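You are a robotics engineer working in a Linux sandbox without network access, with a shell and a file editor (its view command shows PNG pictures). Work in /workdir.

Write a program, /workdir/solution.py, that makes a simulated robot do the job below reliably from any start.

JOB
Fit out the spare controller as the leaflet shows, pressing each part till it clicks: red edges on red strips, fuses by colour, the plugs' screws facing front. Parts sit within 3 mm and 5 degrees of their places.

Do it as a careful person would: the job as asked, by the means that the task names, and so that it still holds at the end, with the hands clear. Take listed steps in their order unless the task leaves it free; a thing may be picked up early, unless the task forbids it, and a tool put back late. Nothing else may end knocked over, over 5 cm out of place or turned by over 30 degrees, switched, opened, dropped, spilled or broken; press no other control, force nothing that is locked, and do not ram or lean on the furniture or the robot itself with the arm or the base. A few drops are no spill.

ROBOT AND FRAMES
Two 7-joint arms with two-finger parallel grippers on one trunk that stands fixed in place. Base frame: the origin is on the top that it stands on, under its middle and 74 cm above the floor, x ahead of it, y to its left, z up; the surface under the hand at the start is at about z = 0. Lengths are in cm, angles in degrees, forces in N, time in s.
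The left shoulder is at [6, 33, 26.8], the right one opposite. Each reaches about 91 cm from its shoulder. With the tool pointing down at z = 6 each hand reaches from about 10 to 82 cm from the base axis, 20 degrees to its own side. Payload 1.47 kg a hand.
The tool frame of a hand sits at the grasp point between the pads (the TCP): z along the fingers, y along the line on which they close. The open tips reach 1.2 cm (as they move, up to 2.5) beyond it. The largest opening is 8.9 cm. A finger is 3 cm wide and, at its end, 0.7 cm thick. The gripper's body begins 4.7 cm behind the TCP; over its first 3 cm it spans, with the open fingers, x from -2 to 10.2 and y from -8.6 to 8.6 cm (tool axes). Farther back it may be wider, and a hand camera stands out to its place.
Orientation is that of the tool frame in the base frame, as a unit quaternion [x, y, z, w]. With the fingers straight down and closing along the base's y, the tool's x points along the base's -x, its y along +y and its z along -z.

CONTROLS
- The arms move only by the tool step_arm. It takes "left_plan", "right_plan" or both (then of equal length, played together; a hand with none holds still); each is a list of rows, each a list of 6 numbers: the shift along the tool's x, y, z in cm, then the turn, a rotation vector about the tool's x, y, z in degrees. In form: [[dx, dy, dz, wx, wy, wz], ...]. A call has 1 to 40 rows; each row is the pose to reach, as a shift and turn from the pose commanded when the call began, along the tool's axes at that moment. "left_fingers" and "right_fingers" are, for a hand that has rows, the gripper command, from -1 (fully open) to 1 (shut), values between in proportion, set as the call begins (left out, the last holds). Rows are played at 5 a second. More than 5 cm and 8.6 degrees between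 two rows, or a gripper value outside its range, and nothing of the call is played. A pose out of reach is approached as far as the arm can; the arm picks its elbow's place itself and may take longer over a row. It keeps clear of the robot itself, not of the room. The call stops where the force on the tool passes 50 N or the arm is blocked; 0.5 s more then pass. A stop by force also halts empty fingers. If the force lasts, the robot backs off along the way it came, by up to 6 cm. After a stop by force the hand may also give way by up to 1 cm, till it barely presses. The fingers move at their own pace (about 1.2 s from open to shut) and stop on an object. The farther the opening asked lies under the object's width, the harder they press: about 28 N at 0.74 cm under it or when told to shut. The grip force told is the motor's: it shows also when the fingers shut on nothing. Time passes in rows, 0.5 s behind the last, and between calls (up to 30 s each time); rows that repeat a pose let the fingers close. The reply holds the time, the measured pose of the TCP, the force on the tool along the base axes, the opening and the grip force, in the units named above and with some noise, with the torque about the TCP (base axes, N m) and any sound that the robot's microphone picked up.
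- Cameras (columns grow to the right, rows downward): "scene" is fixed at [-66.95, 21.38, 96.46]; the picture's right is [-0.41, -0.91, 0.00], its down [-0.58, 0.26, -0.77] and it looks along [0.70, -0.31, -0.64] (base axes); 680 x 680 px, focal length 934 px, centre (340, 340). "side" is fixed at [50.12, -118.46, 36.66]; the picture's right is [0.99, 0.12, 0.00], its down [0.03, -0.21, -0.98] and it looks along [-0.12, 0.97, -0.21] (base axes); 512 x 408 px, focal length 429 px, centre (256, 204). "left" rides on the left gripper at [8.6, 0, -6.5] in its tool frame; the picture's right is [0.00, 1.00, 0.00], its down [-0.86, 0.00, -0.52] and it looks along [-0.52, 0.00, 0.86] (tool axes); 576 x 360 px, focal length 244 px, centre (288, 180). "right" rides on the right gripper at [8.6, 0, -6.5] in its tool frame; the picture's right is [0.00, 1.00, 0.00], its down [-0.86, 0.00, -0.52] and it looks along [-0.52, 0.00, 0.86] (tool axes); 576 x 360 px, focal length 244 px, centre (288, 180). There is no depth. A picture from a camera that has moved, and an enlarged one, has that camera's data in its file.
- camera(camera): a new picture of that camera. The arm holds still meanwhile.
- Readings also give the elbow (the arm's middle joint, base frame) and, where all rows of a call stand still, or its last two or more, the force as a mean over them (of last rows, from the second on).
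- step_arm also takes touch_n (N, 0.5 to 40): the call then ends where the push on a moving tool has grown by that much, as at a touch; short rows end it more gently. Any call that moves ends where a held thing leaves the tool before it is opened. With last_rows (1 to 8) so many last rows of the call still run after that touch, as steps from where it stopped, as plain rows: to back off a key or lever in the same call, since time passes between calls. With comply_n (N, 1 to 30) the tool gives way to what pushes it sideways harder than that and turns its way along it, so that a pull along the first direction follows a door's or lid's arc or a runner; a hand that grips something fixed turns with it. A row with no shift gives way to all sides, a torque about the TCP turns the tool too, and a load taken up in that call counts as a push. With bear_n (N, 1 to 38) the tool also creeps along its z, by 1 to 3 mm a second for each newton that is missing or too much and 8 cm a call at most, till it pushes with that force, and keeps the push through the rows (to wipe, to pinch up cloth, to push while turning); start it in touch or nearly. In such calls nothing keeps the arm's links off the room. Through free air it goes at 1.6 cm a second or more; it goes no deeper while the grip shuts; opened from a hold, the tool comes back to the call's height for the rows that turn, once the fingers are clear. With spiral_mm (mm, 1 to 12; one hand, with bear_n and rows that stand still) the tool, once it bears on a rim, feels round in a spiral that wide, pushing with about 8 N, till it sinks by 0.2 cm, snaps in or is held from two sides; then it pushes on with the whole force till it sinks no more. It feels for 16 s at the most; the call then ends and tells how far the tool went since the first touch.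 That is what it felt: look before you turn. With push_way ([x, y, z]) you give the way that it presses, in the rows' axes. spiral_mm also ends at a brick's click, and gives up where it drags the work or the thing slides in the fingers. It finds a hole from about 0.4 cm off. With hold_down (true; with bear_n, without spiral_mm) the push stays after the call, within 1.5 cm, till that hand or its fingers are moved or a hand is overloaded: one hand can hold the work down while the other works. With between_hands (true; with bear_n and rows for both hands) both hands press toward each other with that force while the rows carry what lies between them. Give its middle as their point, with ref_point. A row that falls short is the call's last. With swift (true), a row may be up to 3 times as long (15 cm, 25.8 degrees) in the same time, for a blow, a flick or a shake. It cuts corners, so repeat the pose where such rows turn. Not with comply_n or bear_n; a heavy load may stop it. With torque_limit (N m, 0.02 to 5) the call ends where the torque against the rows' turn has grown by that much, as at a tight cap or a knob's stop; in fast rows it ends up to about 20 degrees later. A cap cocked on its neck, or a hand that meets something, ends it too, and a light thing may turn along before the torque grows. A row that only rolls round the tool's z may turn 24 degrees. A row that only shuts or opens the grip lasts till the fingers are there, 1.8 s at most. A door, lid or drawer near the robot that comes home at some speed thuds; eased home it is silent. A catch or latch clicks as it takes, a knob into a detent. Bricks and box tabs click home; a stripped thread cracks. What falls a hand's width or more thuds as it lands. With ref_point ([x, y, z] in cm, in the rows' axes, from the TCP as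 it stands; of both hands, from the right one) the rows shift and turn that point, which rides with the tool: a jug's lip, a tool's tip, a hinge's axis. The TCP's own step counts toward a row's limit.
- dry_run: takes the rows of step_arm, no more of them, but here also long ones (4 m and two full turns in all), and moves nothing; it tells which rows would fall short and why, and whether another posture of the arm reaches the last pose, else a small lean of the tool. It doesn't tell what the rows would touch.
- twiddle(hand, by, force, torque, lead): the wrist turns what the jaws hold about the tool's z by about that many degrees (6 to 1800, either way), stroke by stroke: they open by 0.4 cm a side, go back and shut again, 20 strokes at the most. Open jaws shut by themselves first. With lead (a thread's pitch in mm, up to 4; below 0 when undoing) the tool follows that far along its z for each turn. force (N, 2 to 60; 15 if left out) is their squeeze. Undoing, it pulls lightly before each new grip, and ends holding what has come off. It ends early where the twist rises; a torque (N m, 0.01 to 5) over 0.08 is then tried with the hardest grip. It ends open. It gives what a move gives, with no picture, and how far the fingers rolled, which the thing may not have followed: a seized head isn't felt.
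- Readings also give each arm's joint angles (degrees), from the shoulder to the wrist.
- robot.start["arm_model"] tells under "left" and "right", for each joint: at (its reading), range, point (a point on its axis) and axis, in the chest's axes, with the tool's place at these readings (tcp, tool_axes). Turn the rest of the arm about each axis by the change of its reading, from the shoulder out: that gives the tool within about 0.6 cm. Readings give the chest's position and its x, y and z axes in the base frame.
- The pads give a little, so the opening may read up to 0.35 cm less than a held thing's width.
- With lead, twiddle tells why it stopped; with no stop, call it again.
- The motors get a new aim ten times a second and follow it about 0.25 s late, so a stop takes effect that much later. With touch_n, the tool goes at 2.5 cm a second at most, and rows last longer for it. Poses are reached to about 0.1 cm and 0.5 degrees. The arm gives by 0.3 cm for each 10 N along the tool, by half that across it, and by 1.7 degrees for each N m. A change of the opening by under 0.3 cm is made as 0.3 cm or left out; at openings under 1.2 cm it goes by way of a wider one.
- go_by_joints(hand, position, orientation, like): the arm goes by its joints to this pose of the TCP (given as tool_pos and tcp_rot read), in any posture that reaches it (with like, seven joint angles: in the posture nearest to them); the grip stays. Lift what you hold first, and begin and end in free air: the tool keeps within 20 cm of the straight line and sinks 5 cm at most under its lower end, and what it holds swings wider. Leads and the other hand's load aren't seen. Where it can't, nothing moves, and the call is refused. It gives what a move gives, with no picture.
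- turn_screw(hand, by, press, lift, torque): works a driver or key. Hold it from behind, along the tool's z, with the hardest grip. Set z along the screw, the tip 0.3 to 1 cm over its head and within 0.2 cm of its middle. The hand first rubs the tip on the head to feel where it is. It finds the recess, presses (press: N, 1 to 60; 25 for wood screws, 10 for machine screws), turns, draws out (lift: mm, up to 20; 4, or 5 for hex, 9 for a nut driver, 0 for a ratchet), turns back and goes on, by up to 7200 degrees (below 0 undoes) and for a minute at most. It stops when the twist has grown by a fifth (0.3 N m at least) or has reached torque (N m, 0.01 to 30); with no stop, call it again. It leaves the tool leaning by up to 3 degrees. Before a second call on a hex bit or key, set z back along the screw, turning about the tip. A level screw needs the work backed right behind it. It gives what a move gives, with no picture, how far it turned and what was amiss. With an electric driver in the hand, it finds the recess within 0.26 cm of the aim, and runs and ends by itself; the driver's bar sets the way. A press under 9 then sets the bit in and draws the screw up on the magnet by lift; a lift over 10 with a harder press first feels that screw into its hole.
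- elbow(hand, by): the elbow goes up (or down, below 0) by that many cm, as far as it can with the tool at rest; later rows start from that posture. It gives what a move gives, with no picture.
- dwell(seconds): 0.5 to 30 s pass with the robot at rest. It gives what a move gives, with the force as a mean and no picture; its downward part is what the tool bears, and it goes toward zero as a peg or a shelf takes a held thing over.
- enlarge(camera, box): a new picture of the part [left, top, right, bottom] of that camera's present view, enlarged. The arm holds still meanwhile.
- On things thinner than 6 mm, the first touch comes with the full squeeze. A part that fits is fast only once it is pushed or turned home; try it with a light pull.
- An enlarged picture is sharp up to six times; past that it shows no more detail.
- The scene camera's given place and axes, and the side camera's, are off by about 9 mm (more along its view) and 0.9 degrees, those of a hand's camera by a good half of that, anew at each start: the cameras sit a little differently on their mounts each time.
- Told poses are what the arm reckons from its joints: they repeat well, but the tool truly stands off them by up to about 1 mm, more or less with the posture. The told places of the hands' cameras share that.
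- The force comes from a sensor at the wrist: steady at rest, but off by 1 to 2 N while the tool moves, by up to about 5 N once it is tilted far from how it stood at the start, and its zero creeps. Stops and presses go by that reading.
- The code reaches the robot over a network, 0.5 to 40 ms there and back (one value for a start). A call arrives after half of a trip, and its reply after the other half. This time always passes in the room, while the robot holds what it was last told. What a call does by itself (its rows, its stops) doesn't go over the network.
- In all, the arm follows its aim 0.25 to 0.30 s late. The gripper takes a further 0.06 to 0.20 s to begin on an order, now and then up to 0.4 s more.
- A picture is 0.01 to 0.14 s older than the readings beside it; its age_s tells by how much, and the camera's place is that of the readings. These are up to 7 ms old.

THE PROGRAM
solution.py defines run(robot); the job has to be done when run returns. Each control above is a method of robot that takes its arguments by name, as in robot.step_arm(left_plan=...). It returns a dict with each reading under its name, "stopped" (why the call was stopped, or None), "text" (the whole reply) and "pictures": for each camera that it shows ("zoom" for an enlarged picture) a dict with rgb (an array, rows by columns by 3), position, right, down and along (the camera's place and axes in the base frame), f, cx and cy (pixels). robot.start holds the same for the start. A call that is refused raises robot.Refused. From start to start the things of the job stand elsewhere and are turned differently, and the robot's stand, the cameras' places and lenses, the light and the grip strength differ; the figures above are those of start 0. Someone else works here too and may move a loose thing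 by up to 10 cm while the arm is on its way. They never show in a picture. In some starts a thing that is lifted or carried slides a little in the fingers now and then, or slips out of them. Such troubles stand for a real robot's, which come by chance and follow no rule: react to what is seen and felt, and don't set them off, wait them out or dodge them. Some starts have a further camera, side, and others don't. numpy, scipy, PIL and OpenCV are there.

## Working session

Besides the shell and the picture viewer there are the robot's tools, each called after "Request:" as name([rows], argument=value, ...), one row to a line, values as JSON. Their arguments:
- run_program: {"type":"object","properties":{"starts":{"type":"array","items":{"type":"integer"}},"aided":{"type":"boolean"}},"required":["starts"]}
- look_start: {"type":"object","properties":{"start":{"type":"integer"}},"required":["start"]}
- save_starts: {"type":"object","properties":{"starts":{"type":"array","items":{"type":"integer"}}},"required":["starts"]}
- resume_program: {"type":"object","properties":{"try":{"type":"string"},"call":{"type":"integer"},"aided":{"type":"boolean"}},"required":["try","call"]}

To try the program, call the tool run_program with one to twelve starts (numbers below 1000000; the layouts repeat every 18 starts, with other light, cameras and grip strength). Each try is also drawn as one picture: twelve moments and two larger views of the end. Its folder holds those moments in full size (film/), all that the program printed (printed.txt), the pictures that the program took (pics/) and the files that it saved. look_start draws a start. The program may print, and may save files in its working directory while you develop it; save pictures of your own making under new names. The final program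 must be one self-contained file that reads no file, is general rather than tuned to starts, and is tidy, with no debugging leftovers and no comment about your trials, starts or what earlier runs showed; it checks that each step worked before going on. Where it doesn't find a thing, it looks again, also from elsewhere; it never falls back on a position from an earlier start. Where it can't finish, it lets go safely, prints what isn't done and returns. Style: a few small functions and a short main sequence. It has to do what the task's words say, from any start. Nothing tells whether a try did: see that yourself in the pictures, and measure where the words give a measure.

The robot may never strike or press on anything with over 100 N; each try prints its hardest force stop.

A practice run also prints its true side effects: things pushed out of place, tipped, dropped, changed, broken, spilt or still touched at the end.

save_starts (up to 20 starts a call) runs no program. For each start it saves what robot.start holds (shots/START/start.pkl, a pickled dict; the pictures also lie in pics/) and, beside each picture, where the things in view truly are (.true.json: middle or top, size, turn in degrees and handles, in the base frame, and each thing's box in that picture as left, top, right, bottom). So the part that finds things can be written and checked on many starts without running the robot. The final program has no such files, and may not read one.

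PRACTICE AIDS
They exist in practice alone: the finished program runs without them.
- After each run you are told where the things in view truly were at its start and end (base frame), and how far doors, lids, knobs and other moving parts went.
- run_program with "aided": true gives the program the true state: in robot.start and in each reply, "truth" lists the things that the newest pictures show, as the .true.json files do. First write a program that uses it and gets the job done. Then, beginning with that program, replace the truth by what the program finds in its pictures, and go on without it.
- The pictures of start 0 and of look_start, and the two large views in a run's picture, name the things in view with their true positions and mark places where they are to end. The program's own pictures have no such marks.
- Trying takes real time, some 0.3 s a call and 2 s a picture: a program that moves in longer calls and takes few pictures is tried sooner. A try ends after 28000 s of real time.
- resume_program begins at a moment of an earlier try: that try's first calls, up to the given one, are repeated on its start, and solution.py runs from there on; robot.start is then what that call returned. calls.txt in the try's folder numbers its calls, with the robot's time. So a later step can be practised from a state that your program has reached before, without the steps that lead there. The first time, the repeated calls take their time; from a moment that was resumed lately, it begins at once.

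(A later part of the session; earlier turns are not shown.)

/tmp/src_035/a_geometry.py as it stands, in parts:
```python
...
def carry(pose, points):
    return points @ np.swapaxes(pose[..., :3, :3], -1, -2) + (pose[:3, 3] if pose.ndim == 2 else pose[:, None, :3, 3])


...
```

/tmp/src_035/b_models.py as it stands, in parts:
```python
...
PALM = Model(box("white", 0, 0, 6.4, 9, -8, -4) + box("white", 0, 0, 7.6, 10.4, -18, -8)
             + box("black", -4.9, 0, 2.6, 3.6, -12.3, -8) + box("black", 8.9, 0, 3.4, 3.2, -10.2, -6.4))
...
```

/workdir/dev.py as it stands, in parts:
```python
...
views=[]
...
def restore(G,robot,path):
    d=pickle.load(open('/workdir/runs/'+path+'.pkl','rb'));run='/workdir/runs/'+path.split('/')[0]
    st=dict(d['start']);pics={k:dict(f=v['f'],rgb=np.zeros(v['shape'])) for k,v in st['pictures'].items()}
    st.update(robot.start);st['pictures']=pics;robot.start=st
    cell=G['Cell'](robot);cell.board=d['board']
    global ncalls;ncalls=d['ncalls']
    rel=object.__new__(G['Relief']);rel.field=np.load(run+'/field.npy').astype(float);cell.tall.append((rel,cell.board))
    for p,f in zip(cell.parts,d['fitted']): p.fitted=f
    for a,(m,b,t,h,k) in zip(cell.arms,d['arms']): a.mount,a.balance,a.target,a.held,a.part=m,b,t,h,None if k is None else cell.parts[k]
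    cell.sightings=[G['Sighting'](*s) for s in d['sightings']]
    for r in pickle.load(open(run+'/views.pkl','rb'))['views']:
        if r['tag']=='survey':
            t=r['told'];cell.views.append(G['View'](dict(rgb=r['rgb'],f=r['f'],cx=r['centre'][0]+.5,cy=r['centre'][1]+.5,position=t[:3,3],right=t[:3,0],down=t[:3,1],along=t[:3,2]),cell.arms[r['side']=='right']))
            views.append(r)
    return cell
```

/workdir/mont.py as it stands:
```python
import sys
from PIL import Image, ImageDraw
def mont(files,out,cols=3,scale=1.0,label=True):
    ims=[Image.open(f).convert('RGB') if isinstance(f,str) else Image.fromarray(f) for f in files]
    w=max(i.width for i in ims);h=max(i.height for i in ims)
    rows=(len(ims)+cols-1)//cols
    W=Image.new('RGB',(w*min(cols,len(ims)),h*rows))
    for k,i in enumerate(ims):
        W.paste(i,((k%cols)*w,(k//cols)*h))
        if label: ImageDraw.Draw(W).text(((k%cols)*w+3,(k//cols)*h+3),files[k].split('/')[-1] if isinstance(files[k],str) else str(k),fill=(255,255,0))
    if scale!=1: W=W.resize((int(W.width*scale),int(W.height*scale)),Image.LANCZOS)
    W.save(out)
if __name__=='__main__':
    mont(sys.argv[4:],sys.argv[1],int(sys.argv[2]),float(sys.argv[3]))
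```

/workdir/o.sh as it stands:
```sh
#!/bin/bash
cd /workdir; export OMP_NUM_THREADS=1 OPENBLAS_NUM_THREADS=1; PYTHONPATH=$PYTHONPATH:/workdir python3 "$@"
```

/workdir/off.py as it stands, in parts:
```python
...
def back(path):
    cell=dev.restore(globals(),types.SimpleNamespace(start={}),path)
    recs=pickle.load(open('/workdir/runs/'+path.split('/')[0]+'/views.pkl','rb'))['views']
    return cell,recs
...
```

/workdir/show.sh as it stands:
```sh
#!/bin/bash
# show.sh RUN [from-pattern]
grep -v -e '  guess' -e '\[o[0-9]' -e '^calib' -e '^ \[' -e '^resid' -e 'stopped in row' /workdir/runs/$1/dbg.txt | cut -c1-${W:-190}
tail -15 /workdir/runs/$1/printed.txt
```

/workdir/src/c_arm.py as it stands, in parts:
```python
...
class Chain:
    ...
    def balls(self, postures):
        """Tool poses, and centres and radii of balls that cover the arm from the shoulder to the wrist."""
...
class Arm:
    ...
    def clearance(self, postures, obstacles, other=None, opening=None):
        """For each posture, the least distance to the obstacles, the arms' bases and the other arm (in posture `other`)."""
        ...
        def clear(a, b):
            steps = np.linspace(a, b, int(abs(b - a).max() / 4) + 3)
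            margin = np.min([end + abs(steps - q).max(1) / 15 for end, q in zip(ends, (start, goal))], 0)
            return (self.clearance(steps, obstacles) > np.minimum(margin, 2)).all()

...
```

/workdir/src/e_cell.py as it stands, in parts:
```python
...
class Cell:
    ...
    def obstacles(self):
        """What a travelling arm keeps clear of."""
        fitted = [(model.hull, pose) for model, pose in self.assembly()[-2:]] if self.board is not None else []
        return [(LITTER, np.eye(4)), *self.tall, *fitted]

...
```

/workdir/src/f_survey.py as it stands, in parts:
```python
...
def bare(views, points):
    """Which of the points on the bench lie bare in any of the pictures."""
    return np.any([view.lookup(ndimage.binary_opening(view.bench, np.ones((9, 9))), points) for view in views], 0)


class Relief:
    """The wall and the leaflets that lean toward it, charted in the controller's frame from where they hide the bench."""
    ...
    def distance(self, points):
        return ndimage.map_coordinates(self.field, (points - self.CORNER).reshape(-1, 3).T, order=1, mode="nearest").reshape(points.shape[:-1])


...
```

```bash
cd /workdir; ./show.sh 038_start28 | grep -v -e '  bear' -e '^lined' -e '^seated' -e 'heard: snap' | awk '/^inspect/{n++; if(n>3) next} !/^inspect/{n=0} {print}' | cut -c1-130 | sed -n '8,175p'
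```

```text
hover right [ 0.01 -0.05  0.05 -0.23  0.15 -0.65] share 0.95 tilt 15
grasp 2.03 2.03 27.7 [0.1 0.2 0.5]
track [[0.03, 0.08, 0.0, -0.21, -0.96, 0.35], [-0.0, 0.0, -0.0, 0.0, -0.0, 0.0], [0.02, -0.08, 0.03, -0.01, 0.0, 0.0]] [0.814 0.34
take 1.29 1.3 [ 0.9  0.5 -0.2] [-0.4  0.3 -0.3] [0. 0. 0. 0. 0. 0.]
track [[0.04, -0.01, -0.11, -1.21, 0.65, -0.14], [0.0, -0.0, -0.0, -0.0, 0.0, -0.0]] [0.923]
track [[0.03, -0.09, -0.02, 0.1, -0.64, -0.03], [0.03, 0.08, 0.0, 0.05, 0.0, -0.1], [-0.02, -0.01, 0.05, 0.14, 0.03, 0.01]] [0.794
track [[-0.0, -0.01, 0.01, -0.41, -0.19, -0.29], [0.02, 0.1, -0.0, 0.04, 0.01, -0.09], [-0.03, -0.0, 0.05, 0.14, 0.04, 0.0]] [0.80
   ~ step_arm #141 t=185.5 ['the left tool went since the first touch: [-0.02, 0.02, -0.03]']
track [[0.01, -0.0, -0.03, 0.53, -0.27, 0.32], [0.02, 0.08, -0.0, 0.09, 0.09, -0.08], [-0.02, -0.01, 0.05, 0.15, 0.06, -0.02]] [0.
FITTED stepper driver 1 True t=198
===== stepper driver 2 t=198.2 cpu 41
inspect right [39.8 -9.3  1. ] stepper driver 2 quality 0.68 t=207
ways ['1.9 r low 1.4', '1.9 l low 1.4', '3.0 l low 1.4', '3.1 r low 1.4']
hover right [ 0.01 -0.05  0.01  0.33  0.08  0.12] share 0.80 tilt 15
grasp 2.03 2.03 28.0 [0.7 0.5 0.4]
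track [[0.01, 0.08, -0.01, 0.44, -0.58, -0.1], [-0.0, 0.0, -0.0, 0.0, -0.0, 0.0], [0.01, -0.11, 0.02, 0.0, 0.01, -0.0]] [0.874 0.3
take 1.33 1.3 [ 0.6  0.1 -0.1] [ 0.   0.8 -0.3] [0. 0. 0. 0. 0. 0.]
   ~ go_by_joints #179 t=245.6 ['stopped (left hand): the held thing left the tool; the commanded pose is now the measured one']
TROUBLE stepper driver 2 the stepper driver 2 slipped out of the fingers t=246
inspect right [30.8 -7.6  1. ] stepper driver 2 quality 0.77 t=257
ways []
ways []
TROUBLE stepper driver 2 no hand can get at the stepper driver 2 t=257
inspect left [35.7  7.1  1. ] stepper driver 2 quality 0.81 t=285
ways ['3.4 l low 1.4', '3.7 r low 1.4', '3.8 l low 1.4', '3.9 l low 1.4']
hover left [ 0.02 -0.02 -0.01  0.15 -0.29  0.07] share 0.93 tilt 14
grasp 2.03 2.03 27.3 [0.9 0.3 0. ]
track [[0.02, 0.15, -0.05, 0.36, -0.52, 0.44], [-0.0, 0.0, -0.0, 0.0, -0.0, -0.0], [0.06, -0.09, 0.02, -0.01, 0.0, 0.01]] [0.726 0
take 1.33 1.3 [-0.6  1.8 -0.4] [ 1.7 -0.9  0.2] [0. 0. 0. 0. 0. 0.]
track [[-0.0, 0.08, -0.03, 0.56, 2.14, 0.04], [-0.0, 0.0, -0.0, 0.0, 0.0, 0.0]] [0.628]
track [[-0.02, -0.0, 0.03, 0.48, -3.64, -0.28], [-0.01, 0.02, 0.04, -0.03, 0.0, 0.05], [0.02, -0.03, 0.05, -0.15, 0.01, -0.05]] [0
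track [[0.02, 0.01, -0.03, 0.07, -0.11, 0.13], [0.0, 0.01, 0.05, 0.01, -0.04, 0.04], [0.02, -0.03, 0.05, -0.15, 0.01, -0.06]] [0.8
track [[-0.0, 0.02, -0.02, 0.11, -0.01, -0.08], [-0.01, 0.03, 0.03, 0.0, 0.01, 0.03], [0.02, -0.03, 0.06, -0.12, -0.02, -0.06]] [0
FITTED stepper driver 2 True t=352
===== stepper driver 3 t=351.9 cpu 81
inspect right [9.8 0.2 1. ] stepper driver 3 quality 0.66 t=361
ways []
ways ['2.8 r loose 1.4', '3.1 l loose 1.4', '3.4 r loose 1.4', '3.4 r loose 1.4']
hover right [ 0.01  0.01  0.04  0.13 -0.02 -0.19] share 0.68 tilt 36
table at 0.011499471193360034
grasp 2.48 2.497663912871902 27.9 [0.7 0.6 0.2]
put down [27.  6.  0.] 0 19
inspect right [27.3  6.5  1. ] stepper driver 3 quality 0.85 t=396
ways ['2.3 l low 1.4', '2.7 r low 1.4', '2.9 l low 1.4', '3.3 r low 1.4']
hover left [-0.01 -0.02 -0.03  0.17  0.37  0.02] share 0.56 tilt 15
grasp 2.03 2.03 27.7 [1.  0.2 0.3]
REFUSED left [ 41.2 -15.    4.5 157.6  26.2  35.1  88.8] [ 42.365 -10.685   3.954 159.757   6.343 -11.598  17.073]
track [[0.02, -0.06, -0.01, -0.06, -0.19, -0.11], [-0.0, -0.0, -0.0, -0.0, -0.0, -0.0], [0.02, 0.03, 0.01, 0.0, 0.02, 0.01]] [0.82
take 1.29 1.3 [ 0.5  0.4 -0.1] [0.5 0.  0.1] [0. 0. 0. 0. 0. 0.]
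track [[-0.11, 0.08, 0.04, -1.13, 2.93, 0.09], [-0.0, 0.0, 0.0, -0.0, 0.0, 0.0]] [0.739]
track [[0.02, 0.03, -0.07, 2.09, -3.61, -0.22], [-0.03, 0.02, 0.01, -0.01, -0.0, 0.06], [0.03, -0.03, 0.05, -0.17, 0.06, -0.02]] [
track [[0.04, -0.01, -0.0, 0.29, -0.35, 0.27], [-0.01, 0.03, 0.03, 0.0, -0.03, 0.01], [0.02, -0.02, 0.05, -0.16, 0.05, -0.05]] [0.
track [[0.06, 0.02, -0.07, -0.04, -2.12, 0.08], [-0.02, 0.04, 0.04, 0.0, 0.01, 0.03], [0.03, -0.03, 0.06, -0.19, 0.02, -0.07]] [0.
FITTED stepper driver 3 True t=491
===== stepper driver 4 t=491.2 cpu 105
inspect right [24.2 20.6  1. ] stepper driver 4 quality 0.68 t=501
ways ['2.5 r low 1.4', '3.0 r low 1.4', '3.4 r low 1.4', '3.9 r low 1.4']
hover right [-0.   -0.07  0.    0.02  0.22  0.15] share 0.81 tilt 15
grasp 2.03 2.03 28.0 [0.7 0.4 0.2]
track [[0.07, 0.05, 0.11, -0.32, 2.03, -0.21], [0.0, 0.0, 0.0, 0.0, -0.0, 0.0], [0.01, -0.07, -0.04, -0.02, 0.03, -0.03]] [0.827 0
take 1.29 1.3 [0.3 0.2 0.4] [ 1.3  0.6 -0.2] [0. 0. 0. 0. 0. 0.]
track [[0.01, 0.01, -0.03, 0.77, -0.09, 0.31], [0.0, 0.0, -0.0, 0.0, -0.0, 0.0]] [0.866]
track [[-0.04, -0.1, 0.01, -0.27, 0.18, 0.18], [0.02, 0.09, -0.01, 0.1, 0.0, -0.12], [-0.01, -0.02, 0.02, 0.18, 0.02, -0.02]] [0.7
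track [[0.03, -0.05, -0.05, -1.83, -0.87, -0.54], [0.02, 0.09, -0.02, 0.07, -0.01, -0.12], [-0.01, -0.02, 0.03, 0.19, 0.03, -0.01]
track [[0.01, -0.02, -0.02, -0.05, -0.38, 0.26], [0.02, 0.07, -0.07, 0.08, 0.04, -0.09], [-0.01, -0.02, 0.03, 0.18, 0.02, 0.0]] [0
FITTED stepper driver 4 True t=573
===== stepper driver 5 t=573.4 cpu 121
inspect right [30.1 -3.7  1. ] stepper driver 5 quality 0.36 t=584
inspect right [30.1 -3.7  1. ] stepper driver 5 quality 0.16 t=590
inspect right [ 39.7 -15.5   1. ] stepper driver 5 quality 0.76 t=598
ways ['1.7 r low 1.4', '2.1 l low 1.4', '2.9 r low 1.4', '3.3 l low 1.4']
hover right [ 0.    0.08 -0.01  0.11 -0.36 -0.08] share 0.73 tilt 15
grasp 2.03 2.03 27.8 [ 0.5  0.3 -0.3]
track [[-0.09, 0.1, 0.02, -0.0, -0.39, 0.25], [-0.0, 0.0, 0.0, 0.0, 0.0, 0.0], [0.04, -0.11, -0.07, -0.02, -0.01, -0.01]] [0.801 0
take 1.33 1.3 [0.5 0.5 0.5] [1.2 0.9 0. ] [0. 0. 0. 0. 0. 0.]
   ~ go_by_joints #428 t=637.2 ['heard: thud', 'stopped (left hand): the held thing left the tool; the commanded pose is now the m
TROUBLE stepper driver 5 the stepper driver 5 slipped out of the fingers t=637
inspect right [ 32.  -16.2   1. ] stepper driver 5 quality 0.13 t=647
inspect right [ 32.  -16.2   1. ] stepper driver 5 quality 0.13 t=653
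inspect right [ 36.2 -34.1   1. ] stepper driver 5 quality 0.71 t=662
ways ['3.4 r low 1.4', '3.7 r low 1.4', '4.3 r low 1.4', '4.8 l low 1.4']
hover right [-0.02  0.06 -0.06  0.67  0.25  0.29] share 0.59 tilt 15
grasp 2.03 2.03 27.9 [0.5 0.7 0.2]
REFUSED right [ -6.5 -14.4  -3.8 154.6  16.6  47.9  53.6] [ 23.746  -2.418  14.06  153.928  37.578 -14.762  -6.558]
REFUSED right [ 10.6  -8.4   3.  154.2  26.5  16.7  23.7] [ 23.746  -2.418  14.06  153.928  37.578 -14.762  -6.558]
track [[-0.08, 0.0, 0.04, 0.6, -0.02, 0.58], [-0.0, -0.0, -0.0, 0.0, -0.0, -0.0], [-0.0, 0.1, 0.09, -0.0, 0.02, 0.01]] [0.827 0.88
take 1.29 1.3 [ 0.8  0.5 -0.1] [0.9 0.6 0.4] [0. 0. 0. 0. 0. 0.]
track [[-0.13, 0.03, -0.05, 1.13, -1.14, 0.42], [-0.0, 0.0, -0.0, 0.0, -0.0, 0.0]] [0.937]
track [[0.03, 0.01, -0.06, 0.26, 0.42, -0.12], [0.03, -0.0, -0.0, 0.03, -0.01, -0.03], [-0.02, 0.01, 0.06, -0.15, 0.04, -0.0]] [0.
track [[0.01, 0.02, 0.01, 0.12, -0.01, -0.05], [0.03, -0.03, -0.01, 0.03, -0.02, -0.02], [-0.02, 0.01, 0.06, -0.16, 0.05, -0.01]] 
   ~ step_arm #499 t=750.0 ['the left tool went since the first touch: [-0.01, 0.0, -0.02]']
track [[0.0, 0.01, -0.02, -0.45, -1.19, -0.2], [0.04, -0.01, -0.03, 0.01, 0.05, -0.03], [-0.02, 0.01, 0.05, -0.15, 0.04, -0.01]] [
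FITTED stepper driver 5 True t=762
===== processor board t=762.5 cpu 163
inspect right [ 14.9 -39.2   1. ] fan quality 0.84 t=781
inspect left [44.4 15.   1. ] processor board quality 0.86 t=788
ways ['0.7 l top 1.4', '1.6 r top 1.4', '2.1 r top 1.4', '2.3 r top 1.4']
hover left [-0.02  0.1  -0.01 -0.04 -0.14  0.01] share 0.83 tilt 0
grasp 5.08 5.05 27.5 [ 1.1 -0.1  0.5]
track [[0.05, 0.06, 0.02, -0.06, 0.47, -0.04], [0.0, 0.0, 0.0, -0.0, 0.0, -0.0]] [0.78]
track [[0.05, -0.05, -0.04, -0.31, -0.27, -0.22], [-0.05, 0.03, 0.04, -0.03, -0.01, -0.04], [0.01, 0.02, -0.01, 0.0, 0.06, -0.05]]
track [[0.01, 0.03, 0.02, -0.07, -0.07, 0.08], [-0.05, 0.02, 0.03, -0.07, -0.02, 0.0], [0.01, 0.01, -0.0, 0.01, 0.06, -0.06]] [0.5
track [[-0.01, 0.01, -0.01, 0.08, -0.48, 0.52], [-0.05, 0.03, 0.0, -0.03, -0.0, -0.03], [0.01, 0.01, 0.0, -0.01, 0.11, -0.04]] [0.
FITTED processor board True t=836
===== relay t=836.4 cpu 183
inspect left [44.6  0.9  1. ] relay quality 0.91 t=844
ways ['1.8 r low 1.4', '1.9 r low 1.4', '2.2 l low 1.4', '2.7 l low 1.4']
hover right [ 0.09 -0.    0.1  -0.21 -0.49 -0.64] share 0.90 tilt 1
grasp 2.27 2.27 27.9 [0.8 0.5 0. ]
track [[-0.02, 0.07, -0.07, 0.4, -1.5, -0.56], [0.0, 0.0, -0.0, 0.0, -0.0, -0.0], [-0.07, -0.09, 0.08, 0.0, 0.02, 0.01]] [0.749 0.
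take 2.27 2.27 [0.6 0.6 0.3] [0.9 0.7 0.1] [0. 0. 0. 0. 0. 0.]
track [[0.01, 0.02, -0.04, -0.02, 2.13, 0.11], [0.0, 0.0, -0.0, -0.0, 0.0, 0.0]] [0.697]
track [[-0.1, -0.01, -0.03, -0.82, -0.33, -0.43], [0.08, 0.01, 0.0, 0.06, -0.1, -0.05], [-0.02, -0.01, 0.03, -0.0, -0.07, -0.07]] 
track [[0.01, -0.01, 0.03, 0.04, 0.11, -0.32], [0.09, 0.01, -0.01, 0.06, -0.12, -0.04], [-0.02, -0.0, 0.04, 0.0, -0.05, -0.05]] [0
track [[0.01, 0.03, -0.2, 1.06, -0.32, 0.04], [0.08, 0.02, -0.01, 0.03, -0.02, -0.06], [-0.03, -0.01, 0.04, 0.02, -0.06, -0.02]] [
   BUMP {'bear_n': 28, 'push_way': [-0.0, -0.0, 1.0], 'comply_n': 1} [('left_tool_pos', [24.57, -13.91, 7.07]), ('left_wrist_force
track [[0.01, 0.03, -0.01, 0.03, 0.77, 0.2], [0.06, 0.01, -0.02, 0.05, -0.04, -0.06], [-0.03, -0.01, 0.04, 0.02, -0.07, -0.01]] [0
FITTED relay True t=950
===== red fuse t=949.5 cpu 200
inspect right [ 37.4 -39.    1. ] red fuse quality 0.94 t=960
ways []
ways ['2.1 r loose 1.4', '2.4 r loose 0.6', '3.0 r loose 0.6', '3.0 r loose 1.4']
hover right [ 0.   -0.    0.04 -0.17 -0.14  0.06] share 0.84 tilt 0
table at 0.06086005480532197
grasp 1.89 1.8832071906422279 27.8 [ 1.5  0.5 -0.2]
put down [27.  6.  0.] 0 49
inspect right [27.5  5.6  1. ] red fuse quality 0.96 t=993
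ways ['1.9 r low 1.4', '2.4 l low 1.4', '3.1 r low 1.4', '3.5 l low 1.4']
hover right [ 0.01 -0.03  0.02 -0.08 -0.32 -0.12] share 0.88 tilt 0
table at 0.02987658542141114
grasp 1.78 1.8 28.4 [1.7 0.1 0.1]
track [[-0.03, 0.02, 0.06, -0.08, -0.88, -0.25], [0.0, 0.0, 0.0, 0.0, -0.0, -0.0], [-0.0, -0.01, -0.0, -0.0, 0.01, 0.0]] [0.669 0.
take 0.0 1.85 [-0.3  2.8  2.4] [ 2.9 -1.6 -2.2] [ 0.   0.  -0.1  0.   0.   0. ]
TROUBLE red fuse the other hand missed the red fuse t=1020
put down [27.  6.  0.] 0 49
inspect right [27.1  5.7  1. ] red fuse quality 0.95 t=1040
ways ['2.5 r low 1.4', '2.9 l low 1.4', '3.8 l low 1.4', '4.0 r low 1.4']
hover right [ 0.01 -0.01 -0.   -0.13 -0.31 -0.18] share 0.89 tilt 1
table at 0.05182297811578618
grasp 1.78 1.8 28.1 [1.7 0.5 0.1]
track [[0.03, -0.02, 0.08, -0.02, -1.05, 0.06], [0.0, 0.0, 0.0, 0.0, -0.0, -0.0], [-0.08, -0.04, -0.04, -0.0, 0.01, 0.0]] [0.713 0
take 1.89 1.85 [0.9 0.7 0.4] [ 1.4  0.5 -0.1] [ 0.   0.  -0.1  0.   0.   0. ]
track [[-0.11, 0.02, 0.06, 0.37, -0.63, 0.13], [-0.0, 0.0, 0.0, 0.0, -0.0, 0.0]] [0.62]
track [[0.05, 0.02, -0.06, 0.4, -0.01, 0.21], [-0.0, -0.04, 0.0, -0.01, -0.1, -0.01], [-0.01, 0.04, 0.01, -0.08, 0.01, -0.04]] [0.
track [[-0.01, 0.01, -0.02, 0.13, -0.1, 0.33], [0.0, -0.05, 0.01, 0.03, -0.09, -0.03], [-0.01, 0.04, 0.01, -0.09, 0.02, -0.05]] [0
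track [[0.03, 0.03, -0.04, -0.28, 0.25, -0.18], [-0.02, -0.01, -0.02, -0.01, -0.05, -0.03], [-0.01, 0.04, 0.02, -0.09, -0.08, -0.0
FITTED red fuse True t=1105
===== yellow fuse t=1105.1 cpu 219
inspect left [ 20.7 -26.9   1. ] yellow fuse quality 0.70 t=1117
ways ['3.1 l low 1.4', '3.1 l low 1.4', '4.3 r low 1.4', '4.3 r low 1.4']
hover left [ 0.01 -0.02 -0.04  0.53 -0.64  0.03] share 0.88 tilt 0
table at 0.0628617400936351
grasp 1.78 1.8 28.1 [1.  0.8 0.2]
track [[0.05, -0.19, -0.02, 0.26, 2.37, 1.26], [-0.0, -0.0, -0.0, 0.0, -0.0, -0.0], [0.02, 0.1, 0.08, 0.0, 0.02, 0.01]] [0.656 0.7
take 1.89 1.85 [0.5 0.7 0.1] [2.  0.9 0.5] [0. 0. 0. 0. 0. 0.]
track [[-0.0, -0.09, 0.06, 0.05, 1.2, 0.06], [-0.0, -0.0, 0.0, 0.0, 0.0, 0.0]] [0.573]
track [[0.07, 0.04, -0.09, -0.15, -2.49, -0.18], [-0.0, -0.02, 0.02, 0.02, -0.02, -0.07], [-0.03, 0.01, 0.02, 0.12, 0.03, 0.01]] [
track [[0.01, -0.02, -0.02, 0.07, 0.03, 0.03], [0.01, -0.02, 0.02, 0.01, -0.01, -0.06], [-0.04, 0.0, 0.02, 0.12, 0.03, 0.02]] [0.8
track [[-0.03, -0.02, -0.04, 0.12, 0.23, 0.1], [0.0, -0.02, 0.02, 0.05, 0.05, -0.11], [-0.03, 0.01, 0.03, 0.11, 0.02, 0.04]] [0.87
FITTED yellow fuse True t=1190
===== 3-pole plug t=1190.0 cpu 231
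inspect right [ 30.9 -28.    1. ] 4-pole plug quality 0.92 t=1199
inspect right [ 43.1 -27.8   1. ] 6-pole plug quality 0.73 t=1208
inspect right [ 40.4 -35.5   1. ] 4-pole plug quality 0.75 t=1218
TROUBLE 3-pole plug the 3-pole plug is nowhere to be found t=1277
inspect right [ 30.9 -28.    1. ] 4-pole plug quality 0.93 t=1284
inspect right [ 40.4 -35.5   1. ] 4-pole plug quality 0.73 t=1294
inspect right [ 43.1 -27.8   1. ] 6-pole plug quality 0.80 t=1303
```

```bash
cd /workdir; ./show.sh 038_start28 | grep -v -e '  bear' -e '^lined' -e '^seated' -e 'heard: snap' -e '^track' | sed -n '/===== 3-pole/,$p' | cut -c1-110 | head -62; cat > t.py <<'E'
from off import *
cell,recs=back('038_start28/ck00')
rs=[r for r in recs if r['tag']=='part' and (r['part']=='3-pole plug' and abs(r['spot'][1]+35.5)<3 or r['part']=='4-pole plug' or r['part']=='stepper driver 2' and r['spot'][0]<32)]
print([(r['part'],r['spot'].round()) for r in rs])
rs=rs[:2]+rs[-6:]
mont([r['rgb'] for r in rs],'v/a.png',4,.6)
for r in rs:
    tr=r['truth'];tr=tr['things'] if isinstance(tr,dict) else tr
    print(r['part'],[(x['name'],x['centre'],x['yaw'],x['tilt']) for x in tr if norm(np.subtract(x['centre'],r['spot'])[:2])<2])
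E
./o.sh t.py
```

```text
===== 3-pole plug t=1190.0 cpu 231
inspect right [ 30.9 -28.    1. ] 4-pole plug quality 0.92 t=1199
inspect right [ 43.1 -27.8   1. ] 6-pole plug quality 0.73 t=1208
inspect right [ 40.4 -35.5   1. ] 4-pole plug quality 0.75 t=1218
TROUBLE 3-pole plug the 3-pole plug is nowhere to be found t=1277
inspect right [ 30.9 -28.    1. ] 4-pole plug quality 0.93 t=1284
inspect right [ 40.4 -35.5   1. ] 4-pole plug quality 0.73 t=1294
inspect right [ 43.1 -27.8   1. ] 6-pole plug quality 0.80 t=1303
TROUBLE 3-pole plug the 3-pole plug is nowhere to be found t=1403
inspect right [ 30.8 -28.    1. ] 4-pole plug quality 0.93 t=1415
inspect right [ 43.1 -27.8   1. ] 6-pole plug quality 0.82 t=1434
inspect right [ 40.3 -35.5   1. ] 4-pole plug quality 0.71 t=1457
TROUBLE 3-pole plug the 3-pole plug is nowhere to be found t=1554
inspect right [ 30.8 -28.    1. ] 4-pole plug quality 0.94 t=1564
inspect right [ 40.3 -35.5   1. ] 4-pole plug quality 0.80 t=1574
inspect right [ 43.1 -27.8   1. ] 6-pole plug quality 0.95 t=1587
TROUBLE 3-pole plug the 3-pole plug is nowhere to be found t=1677
inspect right [ 30.8 -28.    1. ] 4-pole plug quality 0.93 t=1686
inspect right [ 43.1 -27.8   1. ] 6-pole plug quality 0.85 t=1697
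inspect right [ 40.4 -35.5   1. ] 3-pole plug quality 0.71 t=1708
ways ['3.4 r low 1.4', '5.1 r low 1.4']
hover right [-0.01 -0.    0.02  0.63  0.47 -0.25] share 0.79 tilt 0
grasp 1.29 1.3 28.2 [ 2.3  0.1 -0.3]
take 1.5 1.524 [1.7 0.7 0.1] [2. 0. 0.] [0. 0. 0. 0. 0. 0.]
REFUSED left [ 44.1  23.8   4.3 116.4 103.   35.7 110.2] [ 48.725  12.344   7.155 117.078  52.077  32.414 -14.
FITTED 3-pole plug True t=1798
===== 4-pole plug t=1798.3 cpu 450
inspect right [ 30.8 -28.    1. ] 4-pole plug quality 0.94 t=1811
ways ['2.2 r low 1.4', '3.0 l low 1.4', '3.2 r low 1.4', '3.5 l low 1.4']
hover right [-0.04 -0.02  0.11 -0.12  0.01  0.09] share 0.62 tilt 1
grasp 2.03 2.032 27.7 [ 2.3  0.1 -0.3]
TROUBLE 4-pole plug the 4-pole plug slipped out of the fingers t=1829
inspect right [ 43.1 -27.8   1. ] 6-pole plug quality 0.95 t=1841
inspect right [ 34.1 -25.    1. ] 4-pole plug quality 0.75 t=1849
ways ['2.5 l low 1.4', '2.6 r low 1.4', '3.6 r low 1.4', '4.7 l low 1.4']
hover left [ 0.23 -0.02 -0.11 -0.47  0.13 -0.03] share 0.82 tilt 0
grasp 2.03 2.032 27.8 [1.7 0.7 0.3]
take 2.03 2.032 [ 0.4  1.1 -0.5] [2.8 0.2 0.8] [0. 0. 0. 0. 0. 0.]
FITTED 4-pole plug True t=1947
===== 6-pole plug t=1946.8 cpu 478
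inspect right [ 43.1 -27.8   1. ] 6-pole plug quality 0.81 t=1959
ways ['1.9 r low 1.4', '3.1 r low 1.4']
hover right [ 0.02 -0.01 -0.03  0.49 -0.11  0.04] share 0.89 tilt 0
grasp 3.04 3.048 27.6 [2.1 0.  0.2]
take 3.04 3.048 [ 0.9  0.6 -0.1] [ 3.1  0.3 -0.3] [0. 0. 0. 0. 0. 0.]
   ~ go_by_joints #1384 t=2005.8 ['stopped (left hand): the held thing left the tool; the commanded pose is no
TROUBLE 6-pole plug the 6-pole plug slipped out of the fingers t=2006
inspect right [ 29.3 -11.3   1. ] 6-pole plug quality 0.19 t=2019
inspect right [ 29.3 -11.3   1. ] 6-pole plug quality 0.19 t=2026
TROUBLE 6-pole plug the 6-pole plug is nowhere to be found t=2108
TROUBLE 6-pole plug the 6-pole plug is nowhere to be found t=2195
TROUBLE 6-pole plug the 6-pole plug is nowhere to be found t=2283
TROUBLE 6-pole plug the 6-pole plug is nowhere to be found t=2376
TROUBLE 6-pole plug the 6-pole plug is nowhere to be found t=2471
stepper driver 2: no hand can get at the stepper driver 2
stepper driver 5: the stepper driver 5 slipped out of the fingers
red fuse: the other hand missed the red fuse
3-pole plug: the 3-pole plug is nowhere to be found
3-pole plug: the 3-pole plug is nowhere to be found
3-pole plug: the 3-pole plug is nowhere to be found
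3-pole plug: the 3-pole plug is nowhere to be found
4-pole plug: the 4-pole plug slipped out of the fingers
[('stepper driver 2', array([31., -8.,  1.])), ('3-pole plug', array([ 40., -36.,   1.])), ('3-pole plug', array([ 40., -35.,   1.])), ('3-pole plug', array([ 40., -36.,   1.])), ('3-pole plug', array([ 40., -36.,   1.])), ('3-pole plug', array([ 40., -36.,   1.])), ('4-pole plug', array([ 31., -28.,   1.])), ('4-pole plug', array([ 43., -28.,   1.])), ('4-pole plug', array([ 34., -25.,   1.]))]
stepper driver 2 [('stepper driver', [29.3, -7.4, 2.6], -90.0, 1)]
3-pole plug [('small terminal plug', [40.1, -35.6, 0.8], -137.0, 90)]
3-pole plug [('small terminal plug', [40.1, -35.6, 0.8], -137.0, 90)]
3-pole plug [('small terminal plug', [40.1, -35.6, 0.8], -137.0, 90)]
3-pole plug [('small terminal plug', [40.1, -35.6, 0.8], -137.0, 90)]
4-pole plug [('medium terminal plug', [30.7, -28.0, 0.7], -46.0, 90)]
4-pole plug [('large terminal plug', [43.0, -27.7, 0.7], -135.0, 90)]
4-pole plug [('medium terminal plug', [34.1, -24.6, 0.7], -36.0, 90)]
```

View /workdir/v/a.png

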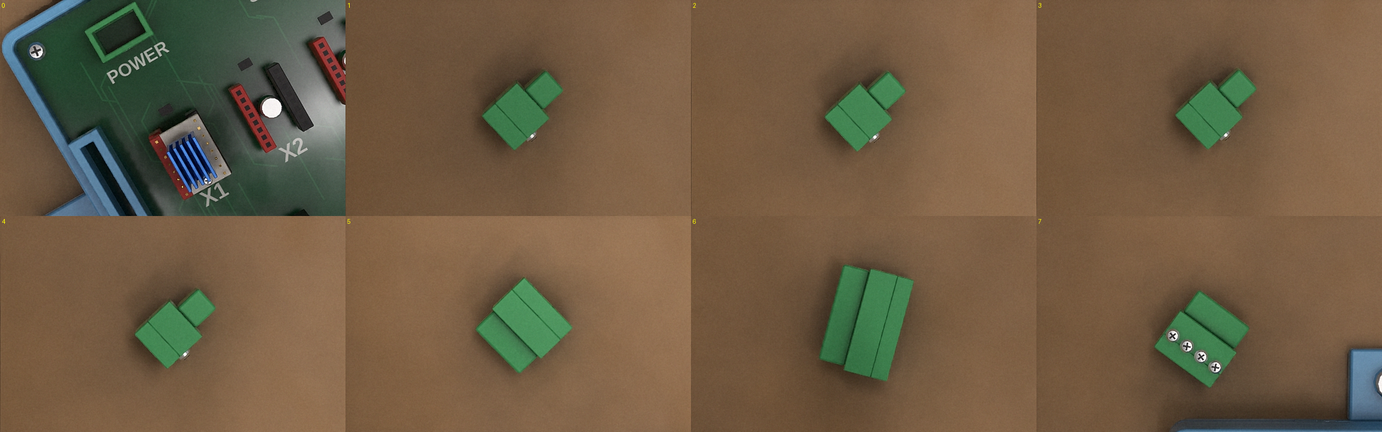

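```bash
cd /workdir; for s in 23 30 34 35; do echo "#### $s"; ./show.sh 038_start$s | grep -v -e '^track' | grep -B5 -A5 'TROUBLE.*missed' | cut -c1-140; done; echo; W=600 ./show.sh 038_start22 | grep -B6 -A3 'TROUBLE.*met something' | cut -c1-520;  ./show.sh 038_start35 | sed -n '/===== yellow/,/===== 3-pole/p' | cut -c1-140
```

```text
#### 23
===== stepper driver 2 t=215.1 cpu 42
inspect left [47.1 17.7  1. ] stepper driver 2 quality 0.79 t=224
ways ['2.7 r low 1.4', '3.1 l low 1.4', '3.4 r low 1.4', '3.7 l low 1.4']
hover right [ 0.03 -0.1   0.05 -0.01 -0.64  0.14] share 0.92 tilt 14
grasp 0.0 2.03 22.2 [-0.5 -0.5 -0.1]
TROUBLE stepper driver 2 the fingers missed the stepper driver 2 t=246
inspect left [30.2  9.3  1. ] stepper driver 2 quality 0.61 t=257
ways ['2.2 r low 1.4', '2.7 l low 1.4', '3.2 l low 1.4', '3.5 r low 1.4']
hover right [ 0.01  0.04  0.04 -0.3   0.2  -0.24] share 0.91 tilt 15
grasp 2.04 2.03 27.3 [-1.1 -0.3  0. ]
REFUSED right [ 49.3  28.8   3.  107.3 -55.3  10.9   1.4] [ 36.085  37.031   3.874 103.573 -97.534 -37.686  41.261]
#### 30
===== relay t=565.5 cpu 109
inspect right [ 39.7 -12.    1. ] relay quality 0.95 t=574
ways ['1.8 r low 1.4', '2.6 l low 1.4', '2.8 r low 1.4', '3.8 l low 1.4']
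hover right [-0.01  0.01  0.04 -0.23  0.72  0.48] share 0.81 tilt 2
grasp 0.0 2.27 22.6 [ 0.   0.  -0.2]
TROUBLE relay the fingers missed the relay t=590
inspect right [36.1 -4.6  1. ] relay quality 0.87 t=601
ways ['2.4 r low 1.4', '3.2 l low 1.4', '3.6 r low 1.4', '4.3 l low 1.4']
hover right [-0.01  0.01  0.03 -0.25 -0.25 -0.16] share 0.82 tilt 1
grasp 2.27 2.27 27.8 [-0.1  0.1  0.4]
take 2.32 2.27 [ 0.3 -0.3 -0.7] [-0.4 -0.3  0. ] [0. 0. 0. 0. 0. 0.]
#### 34
===== relay t=737.2 cpu 127
inspect left [31.7 10.   1. ] relay quality 0.88 t=746
ways ['1.8 r low 1.4', '2.0 r low 1.4', '2.2 l low 1.4', '2.8 l low 1.4']
hover right [-0.02 -0.    0.03 -0.4  -0.69 -0.5 ] share 0.86 tilt 2
grasp 0.0 2.27 22.2 [-0.9  0.3 -0.1]
TROUBLE relay the fingers missed the relay t=760
inspect right [28.1  4.7  1. ] relay quality 0.86 t=780
ways ['1.8 r low 1.4', '2.9 l low 1.4', '3.3 l low 1.4', '3.8 r low 1.4']
hover right [ 0.02 -0.02  0.06 -0.7  -0.59 -0.53] share 0.88 tilt 1
grasp 2.28 2.27 27.7 [-0.8  0.1 -0.1]
take 2.32 2.27 [-1.1 -0.2 -0.1] [ 0.1 -0.6  0. ] [0. 0. 0. 0. 0. 0.]
#### 35
ways []
ways ['3.1 l loose 1.4', '3.1 l loose 1.4', '3.6 l loose 1.4', '3.7 l loose 1.4']
hover left [0.   0.   0.01 0.02 0.14 0.27] share 0.87 tilt 15
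   BUMP {'left_fingers': 1.0} [('left_tool_pos', [19.49, -10.79, 4.1]), ('left_wrist_force', [0.5, 0.0, 1.0]), ('left_joint angles', [72.9, 
grasp 0.0 2.15402576909489 22.9 [0.5 0.  1. ]
TROUBLE stepper driver 2 the fingers missed the stepper driver 2 t=303
inspect left [29.  10.9  1. ] stepper driver 2 quality 0.56 t=310
ways ['2.5 l low 1.4', '3.0 r low 1.4', '3.4 l low 1.4', '3.6 l low 1.4']
hover left [ 0.    0.03  0.02 -0.27  0.2  -0.42] share 0.85 tilt 15
grasp 2.05 2.03 28.1 [ 0.5  0.2 -0.5]
take 1.27 1.3 [2.1 0.8 1.3] [-1.5 -1.  -0.7] [ 0.   0.  -0.1  0.   0.   0. ]

grasp 2.27 2.27 27.9 [-0.2  0.5  0.6]
track [[-0.06, -0.13, -0.03, 0.82, -0.53, 0.49], [-0.0, -0.0, -0.0, 0.0, -0.0, -0.0], [0.0, 0.08, 0.02, -0.01, 0.02, 0.02]] [0.849 0.653]
take 2.32 2.27 [0.5 1.  0.1] [-1.1 -0.7 -0.3] [0. 0. 0. 0. 0. 0.]
track [[-0.19, 0.08, 0.26, 0.05, -2.45, -0.1], [-0.0, 0.0, 0.0, 0.0, -0.0, -0.0]] [0.716]
   ~ go_by_joints #519 t=743.4 ['the left forearm leant on something, up to 18 N', 'stopped (left hand): the force on the tool passed its limit at 62 N (the readings are from after the']
   BUMP {'hand': 'left', 'position': [41.6, -19.4, 12.6], 'like': [37.1, 64.0, 0.1, 49.6, 52.2, 99.5, -54.2], 'orientation': [0.6, -0.6, -0.2, 0.5]} [('left_tool_pos', [42.49, -17.25, 16.17]), ('left_wrist_force', [0.2, 0.4, 0.5]), ('left_joint angles', [35.0, 57.6, 2.4, 53.3, 46.5, 99.8, -54.1]), ('right_tool_pos', [27.01, -20.7, 8.69]), ('right_wrist_force', [0.4, 0.2, 0.1]), ('right_joint angles', [30.2, -35.3, 0.0, 174.2, 0.4, 38.6, -15.1])]
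TROUBLE relay the left arm met something on its way t=743
   ~ step_arm #520 t=744.1 ['the left forearm leant on something, up to 7 N']
put down [21.  0.  0.] 0 49
inspect left [21.2  0.4  1. ] relay quality 0.90 t=766
===== yellow fuse t=1314.3 cpu 273
inspect right [ 22.1 -36.6   1. ] yellow fuse quality 0.94 t=1333
ways []
ways ['2.5 r loose 1.4', '2.5 r loose 1.4', '2.9 l loose 1.4', '3.0 r loose 1.4']
hover right [ 0.02  0.   -0.03  0.06 -0.59 -0.25] share 0.71 tilt 18
table at -0.020593771211578904
grasp 1.89 1.8865926135548747 27.9 [-0.4  0.8  0.3]
put down [33.  6.  0.] 0 49
inspect left [33.  6.  1.] yellow fuse quality 0.74 t=1377
ways ['2.0 r low 1.4', '2.7 r low 1.4', '2.7 l low 1.4', '3.4 l low 1.4']
hover right [ 0.    0.05 -0.05 -0.59 -0.04  0.12] share 0.79 tilt 1
table at 0.00012156927988327126
grasp 1.8 1.8 27.7 [-1.2  1.1 -0.1]
track [[0.06, 0.02, 0.03, 0.04, 1.33, 0.28], [-0.0, 0.0, -0.0, 0.0, -0.0, -0.0], [0.02, -0.02, 0.08, 0.0, 0.02, 0.01]] [0.625 0.724]
take 1.89 1.85 [ 1.1  0.4 -0.5] [-0.4  1.9  0.1] [0. 0. 0. 0. 0. 0.]
REFUSED left [ 37.7 -14.2   8.4 151.9 115.6  -2.2  13.4] [ 54.324   5.687   4.2   127.849  57.81   24.16   -2.889]
track [[-0.18, 0.13, 0.12, 0.37, -0.94, 0.38], [-0.0, 0.0, 0.0, 0.0, -0.0, 0.0]] [0.691]
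track [[-0.15, -0.05, 0.12, 0.21, 0.87, 0.15], [-0.0, -0.04, 0.0, 0.01, -0.04, -0.04], [0.03, -0.02, -0.01, 0.03, -0.06, 0.05]] [0.563 0.734
track [[-0.02, 0.01, 0.03, 0.11, 1.47, -0.21], [0.01, -0.06, 0.03, -0.01, -0.05, -0.02], [0.04, -0.01, -0.01, 0.02, -0.05, 0.05]] [0.62  0.7
lined [-0.02 -0.01  0.83  0.05  0.07  0.14] rim 0.655 seat [ 7.4   -4.     1.435]
  bear 5 {} [ 7.5  -3.95  1.82] [0.6 1.5 5. ] t=1469
  bear 15 {} [ 7.71 -3.98  1.09] [ 0.9 -0.8 11.4] t=1471
  bear 20 {} [ 7.76 -3.97  1.02] [ 1.4  0.2 18.5] t=1474
  bear 24 {} [ 7.94 -3.98  0.41] [-0.4  2.  23.3] t=1476
  bear 2 {} [ 7.93 -4.    0.43] [ 2.3 -1.2  1.4] t=1478
track [[0.01, 0.0, 0.04, -0.37, -0.93, -0.08], [-0.01, -0.05, 0.03, 0.03, 0.05, -0.1], [0.04, -0.01, -0.0, 0.04, -0.04, 0.05]] [0.016 0.793 
FITTED yellow fuse False t=1481
TROUBLE yellow fuse the yellow fuse didn't click t=1481
inspect right [ 24.7 -24.7   1. ] yellow fuse quality 0.82 t=1520
ways []
ways ['1.7 l loose 1.4', '1.8 r loose 1.4', '2.1 l loose 1.4', '2.3 l loose 1.4']
hover left [ 0.01 -0.05 -0.04  0.15 -0.11 -0.02] share 0.90 tilt 18
table at 0.009146718538243004
grasp 1.77 1.8802407364038878 28.0 [ 1.2  0.3 -0.7]
put down [33.  6.  0.] 0 49
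inspect left [33.   5.7  1. ] yellow fuse quality 0.65 t=1567
ways ['2.6 r low 1.4', '2.8 r low 1.4', '2.9 l low 1.4', '4.1 l low 1.4']
hover right [-0.    0.07  0.06 -0.04 -0.14  0.15] share 0.77 tilt 0
table at 0.014088068892607719
grasp 1.8 1.8 28.1 [-0.7  0.9 -0.2]
REFUSED right [ 47.4  24.8   1.5 112.7 -51.8   3.6  97.4] [  32.891   36.253    8.992  100.792 -108.29   -33.962   51.27 ]
REFUSED right [ 37.6  30.2   8.8 109.1 -72.1 -13.7  65.3] [  32.891   36.253    8.992  100.792 -108.29   -33.962   51.27 ]
track [[0.09, -0.02, 0.1, -0.15, 1.01, -0.25], [0.0, 0.0, 0.0, -0.0, -0.0, -0.0], [-0.1, -0.02, 0.05, 0.01, 0.02, 0.0]] [0.715 0.764]
take 1.89 1.85 [ 1.2  0.  -0.4] [0.8 1.7 0.2] [0. 0. 0. 0. 0. 0.]
track [[-0.16, 0.02, 0.14, 0.52, -0.73, 0.16], [-0.0, 0.0, 0.0, 0.0, -0.0, 0.0]] [0.685]
track [[0.08, 0.05, -0.1, 0.04, 0.18, 0.13], [-0.02, -0.03, 0.01, 0.01, -0.0, -0.04], [-0.03, 0.06, 0.03, 0.04, 0.07, -0.1]] [0.7   0.747 0.
track [[-0.02, 0.01, 0.07, 0.17, 0.42, -0.24], [-0.0, -0.03, 0.05, -0.0, -0.01, -0.03], [-0.02, 0.06, 0.03, 0.02, 0.07, -0.1]] [0.744 0.741 
lined [ 0.01 -0.    0.85 -0.08  0.27  0.33] rim 0.655 seat [ 7.4   -4.     1.435]
  bear 5 {} [ 7.39 -3.97  2.  ] [1.7 0.5 3.7] t=1643
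  bear 15 {} [ 7.41 -3.95  1.79] [ 1.   1.6 14.1] t=1645
   ~ step_arm #1037 t=1647.1 ['heard: snap']
  bear 20 {} [ 7.4  -3.98  1.41] [ 0.5  2.1 20.6] t=1647
  bear 20 {} [ 7.4  -3.98  1.41] [ 0.8  0.7 20.3] t=1649
  bear 2 {} [ 7.39 -3.99  1.41] [ 2.4 -0.7  2.6] t=1651
track [[0.01, -0.01, -0.01, 0.57, 1.91, -0.04], [-0.04, -0.04, 0.03, 0.05, 0.02, -0.08], [-0.02, 0.05, 0.02, 0.01, 0.08, -0.12]] [0.659 0.81
seated [-0.04 -0.02  0.01 -0.57  1.9   0.07] proud 0.03 True
FITTED yellow fuse True t=1654
===== 3-pole plug t=1654.5 cpu 385
```

```bash
cd /workdir; cat > t.py <<'E'
from off import *
cell,recs=back('038_start22/ck06')
L,R=cell.arms
cell.state['right_joint angles']=np.array([30.2, -35.3, 0.0, 174.2, 0.4, 38.6, -15.1]);cell.state['right_opening']=2.3;cell.state['left_opening']=8.9
for q in ([35.0, 57.6, 2.4, 53.3, 46.5, 99.8, -54.1],[37.1, 64.0, 0.1, 49.6, 52.2, 99.5, -54.2]):
    q=np.array([q]);tool,c,r=L.chain.balls(q)
    print(np.c_[c[0],r,cell.tall[1][0].distance(carry(inv(cell.board),c[0]))-r].round(1)[6:])
    print([L.clearance(q,[o],False) for o in cell.obstacles()],L.clearance(q,cell.obstacles()))
    print(carry(tool[0],PALM.corners[-8:]).mean(0))
ims=[]
for s in (22,19,28,32):
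    dev.views.clear()
    cell,recs=back('038_start%d/ck06'%s if s!=19 else '038_start19/ck05')
    rel=Relief(cell)
    im=np.zeros((*rel.bare.shape,3),np.uint8);im[rel.bare]=(150,110,70);h=np.minimum(rel.height,30);im[h>0]=np.c_[h[h>0]*0,h[h>0]*8,h[h>0]*0+100]
    for a in cell.arms:
        p=(carry(inv(cell.board),a.base)-Relief.CORNER).astype(int);im[p[0]-2:p[0]+3,p[1]-2:p[1]+3]=(255,0,0)
    if s==22:
        for x in c[0]:
            p=(carry(inv(cell.board),x)-Relief.CORNER).astype(int);im[p[0],p[1]]=255
    ims.append(cv2.resize(im.transpose(1,0,2)[::-1],None,fx=3,fy=3,interpolation=0))
mont(ims,'v/a.png',2,1)
E
./o.sh t.py; ls runs/038_start22/film; grep -n 'BUMP' -B3 runs/038_start35/dbg.txt | cut -c1-250
```

```text
00_0s.png
01_59s.png
02_99s.png
03_157s.png
04_255s.png
05_353s.png
06_546s.png
07_713s.png
08_882s.png
09_1099s.png
10_1286s.png
11_1507s.png
423-ways ['3.1 l loose 1.4', '3.1 l loose 1.4', '3.6 l loose 1.4', '3.7 l loose 1.4']
424-hover left [0.   0.   0.01 0.02 0.14 0.27] share 0.87 tilt 15
425-   ~ step_arm #248 t=301.6 ['stopped in row 1 (left hand): the force on the tool passed its limit at 67 N (the readings are from ']
426:   BUMP {'left_fingers': 1.0} [('left_tool_pos', [19.49, -10.79, 4.1]), ('left_wrist_force', [0.5, 0.0, 1.0]), ('left_joint angles', [72.9, 18.3, 4.6, 127.6, -24.5, 39.8, -147.3]), ('right_tool_pos', [26.97, -38.59, 39.19]), ('right_wrist_force',./o.sh: line 2:  5184 Killed                     PYTHONPATH=$PYTHONPATH:/workdir python3 "$@"
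```

View /workdir/v/a.png

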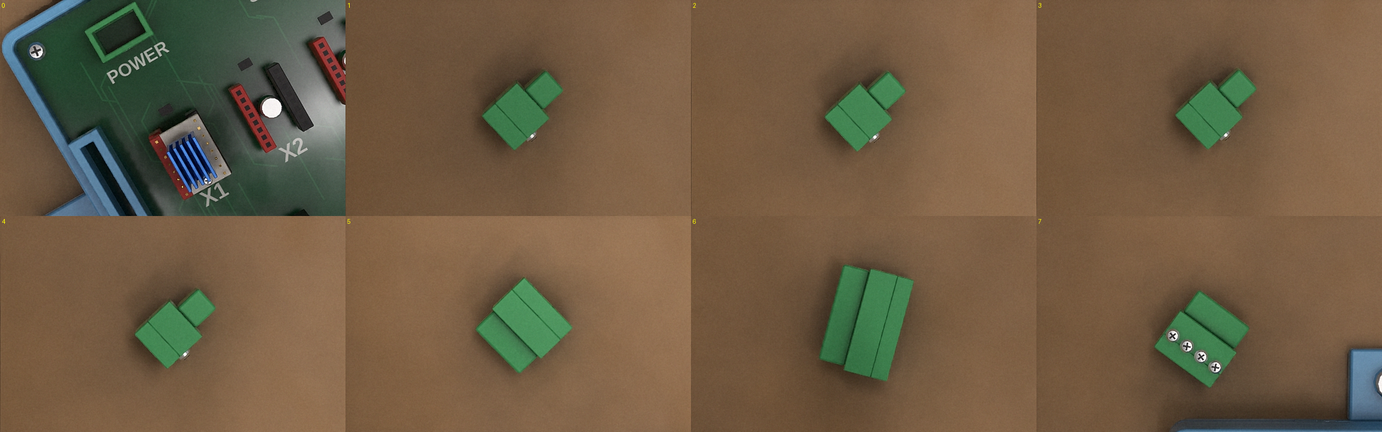

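```bash
cd /workdir; sed -i "s/        if r\['tag'\]=='survey':/        if r['tag']=='survey' and len(cell.views)<30:/" dev.py; sed -i 's/(22,19,28,32)/(22,23,30,32)/' t.py; ./o.sh t.py
```

```text
[[20.2 23.1 37.8  7.5 15.1]
 [24.2 20.2 40.9  7.5 14. ]
 [32.6 13.9 37.3  7.5  8.3]
 [36.8 10.8 36.6  7.5  7.2]
 [41.   7.7 35.8  7.5  6.2]
 [45.2  4.6 35.1  6.   6.6]
 [50.8  0.4 34.1  6.   5.2]
 [56.4 -3.7 33.1  6.   4.3]
 [55.5 -6.6 30.   6.   4.9]
 [59.8 -9.1 28.7  5.5  3.6]]
[array([6.553]), array([18.044]), array([3.578]), array([12.321]), array([20.432])] [2.949]
[ 50.643 -22.585  23.358]
[[ 20.7  21.9  35.8   7.5  13.7]
 [ 24.9  18.7  38.4   7.5  12.1]
 [ 33.   12.6  33.9   7.5   6.7]
 [ 37.1   9.5  32.9   7.5   5.6]
 [ 41.2   6.3  31.9   7.5   4.5]
 [ 45.3   3.2  31.    6.    4.9]
 [ 50.8  -0.9  29.6   6.    3.4]
 [ 56.3  -5.1  28.3   6.    2.6]
 [ 55.3  -8.1  25.4   6.    3.3]
 [ 59.6 -10.5  23.8   5.5   1.8]]
[array([2.591]), array([17.907]), array([1.788]), array([8.848]), array([17.498])] [1.788]
[ 50.427 -24.325  19.34 ]
```

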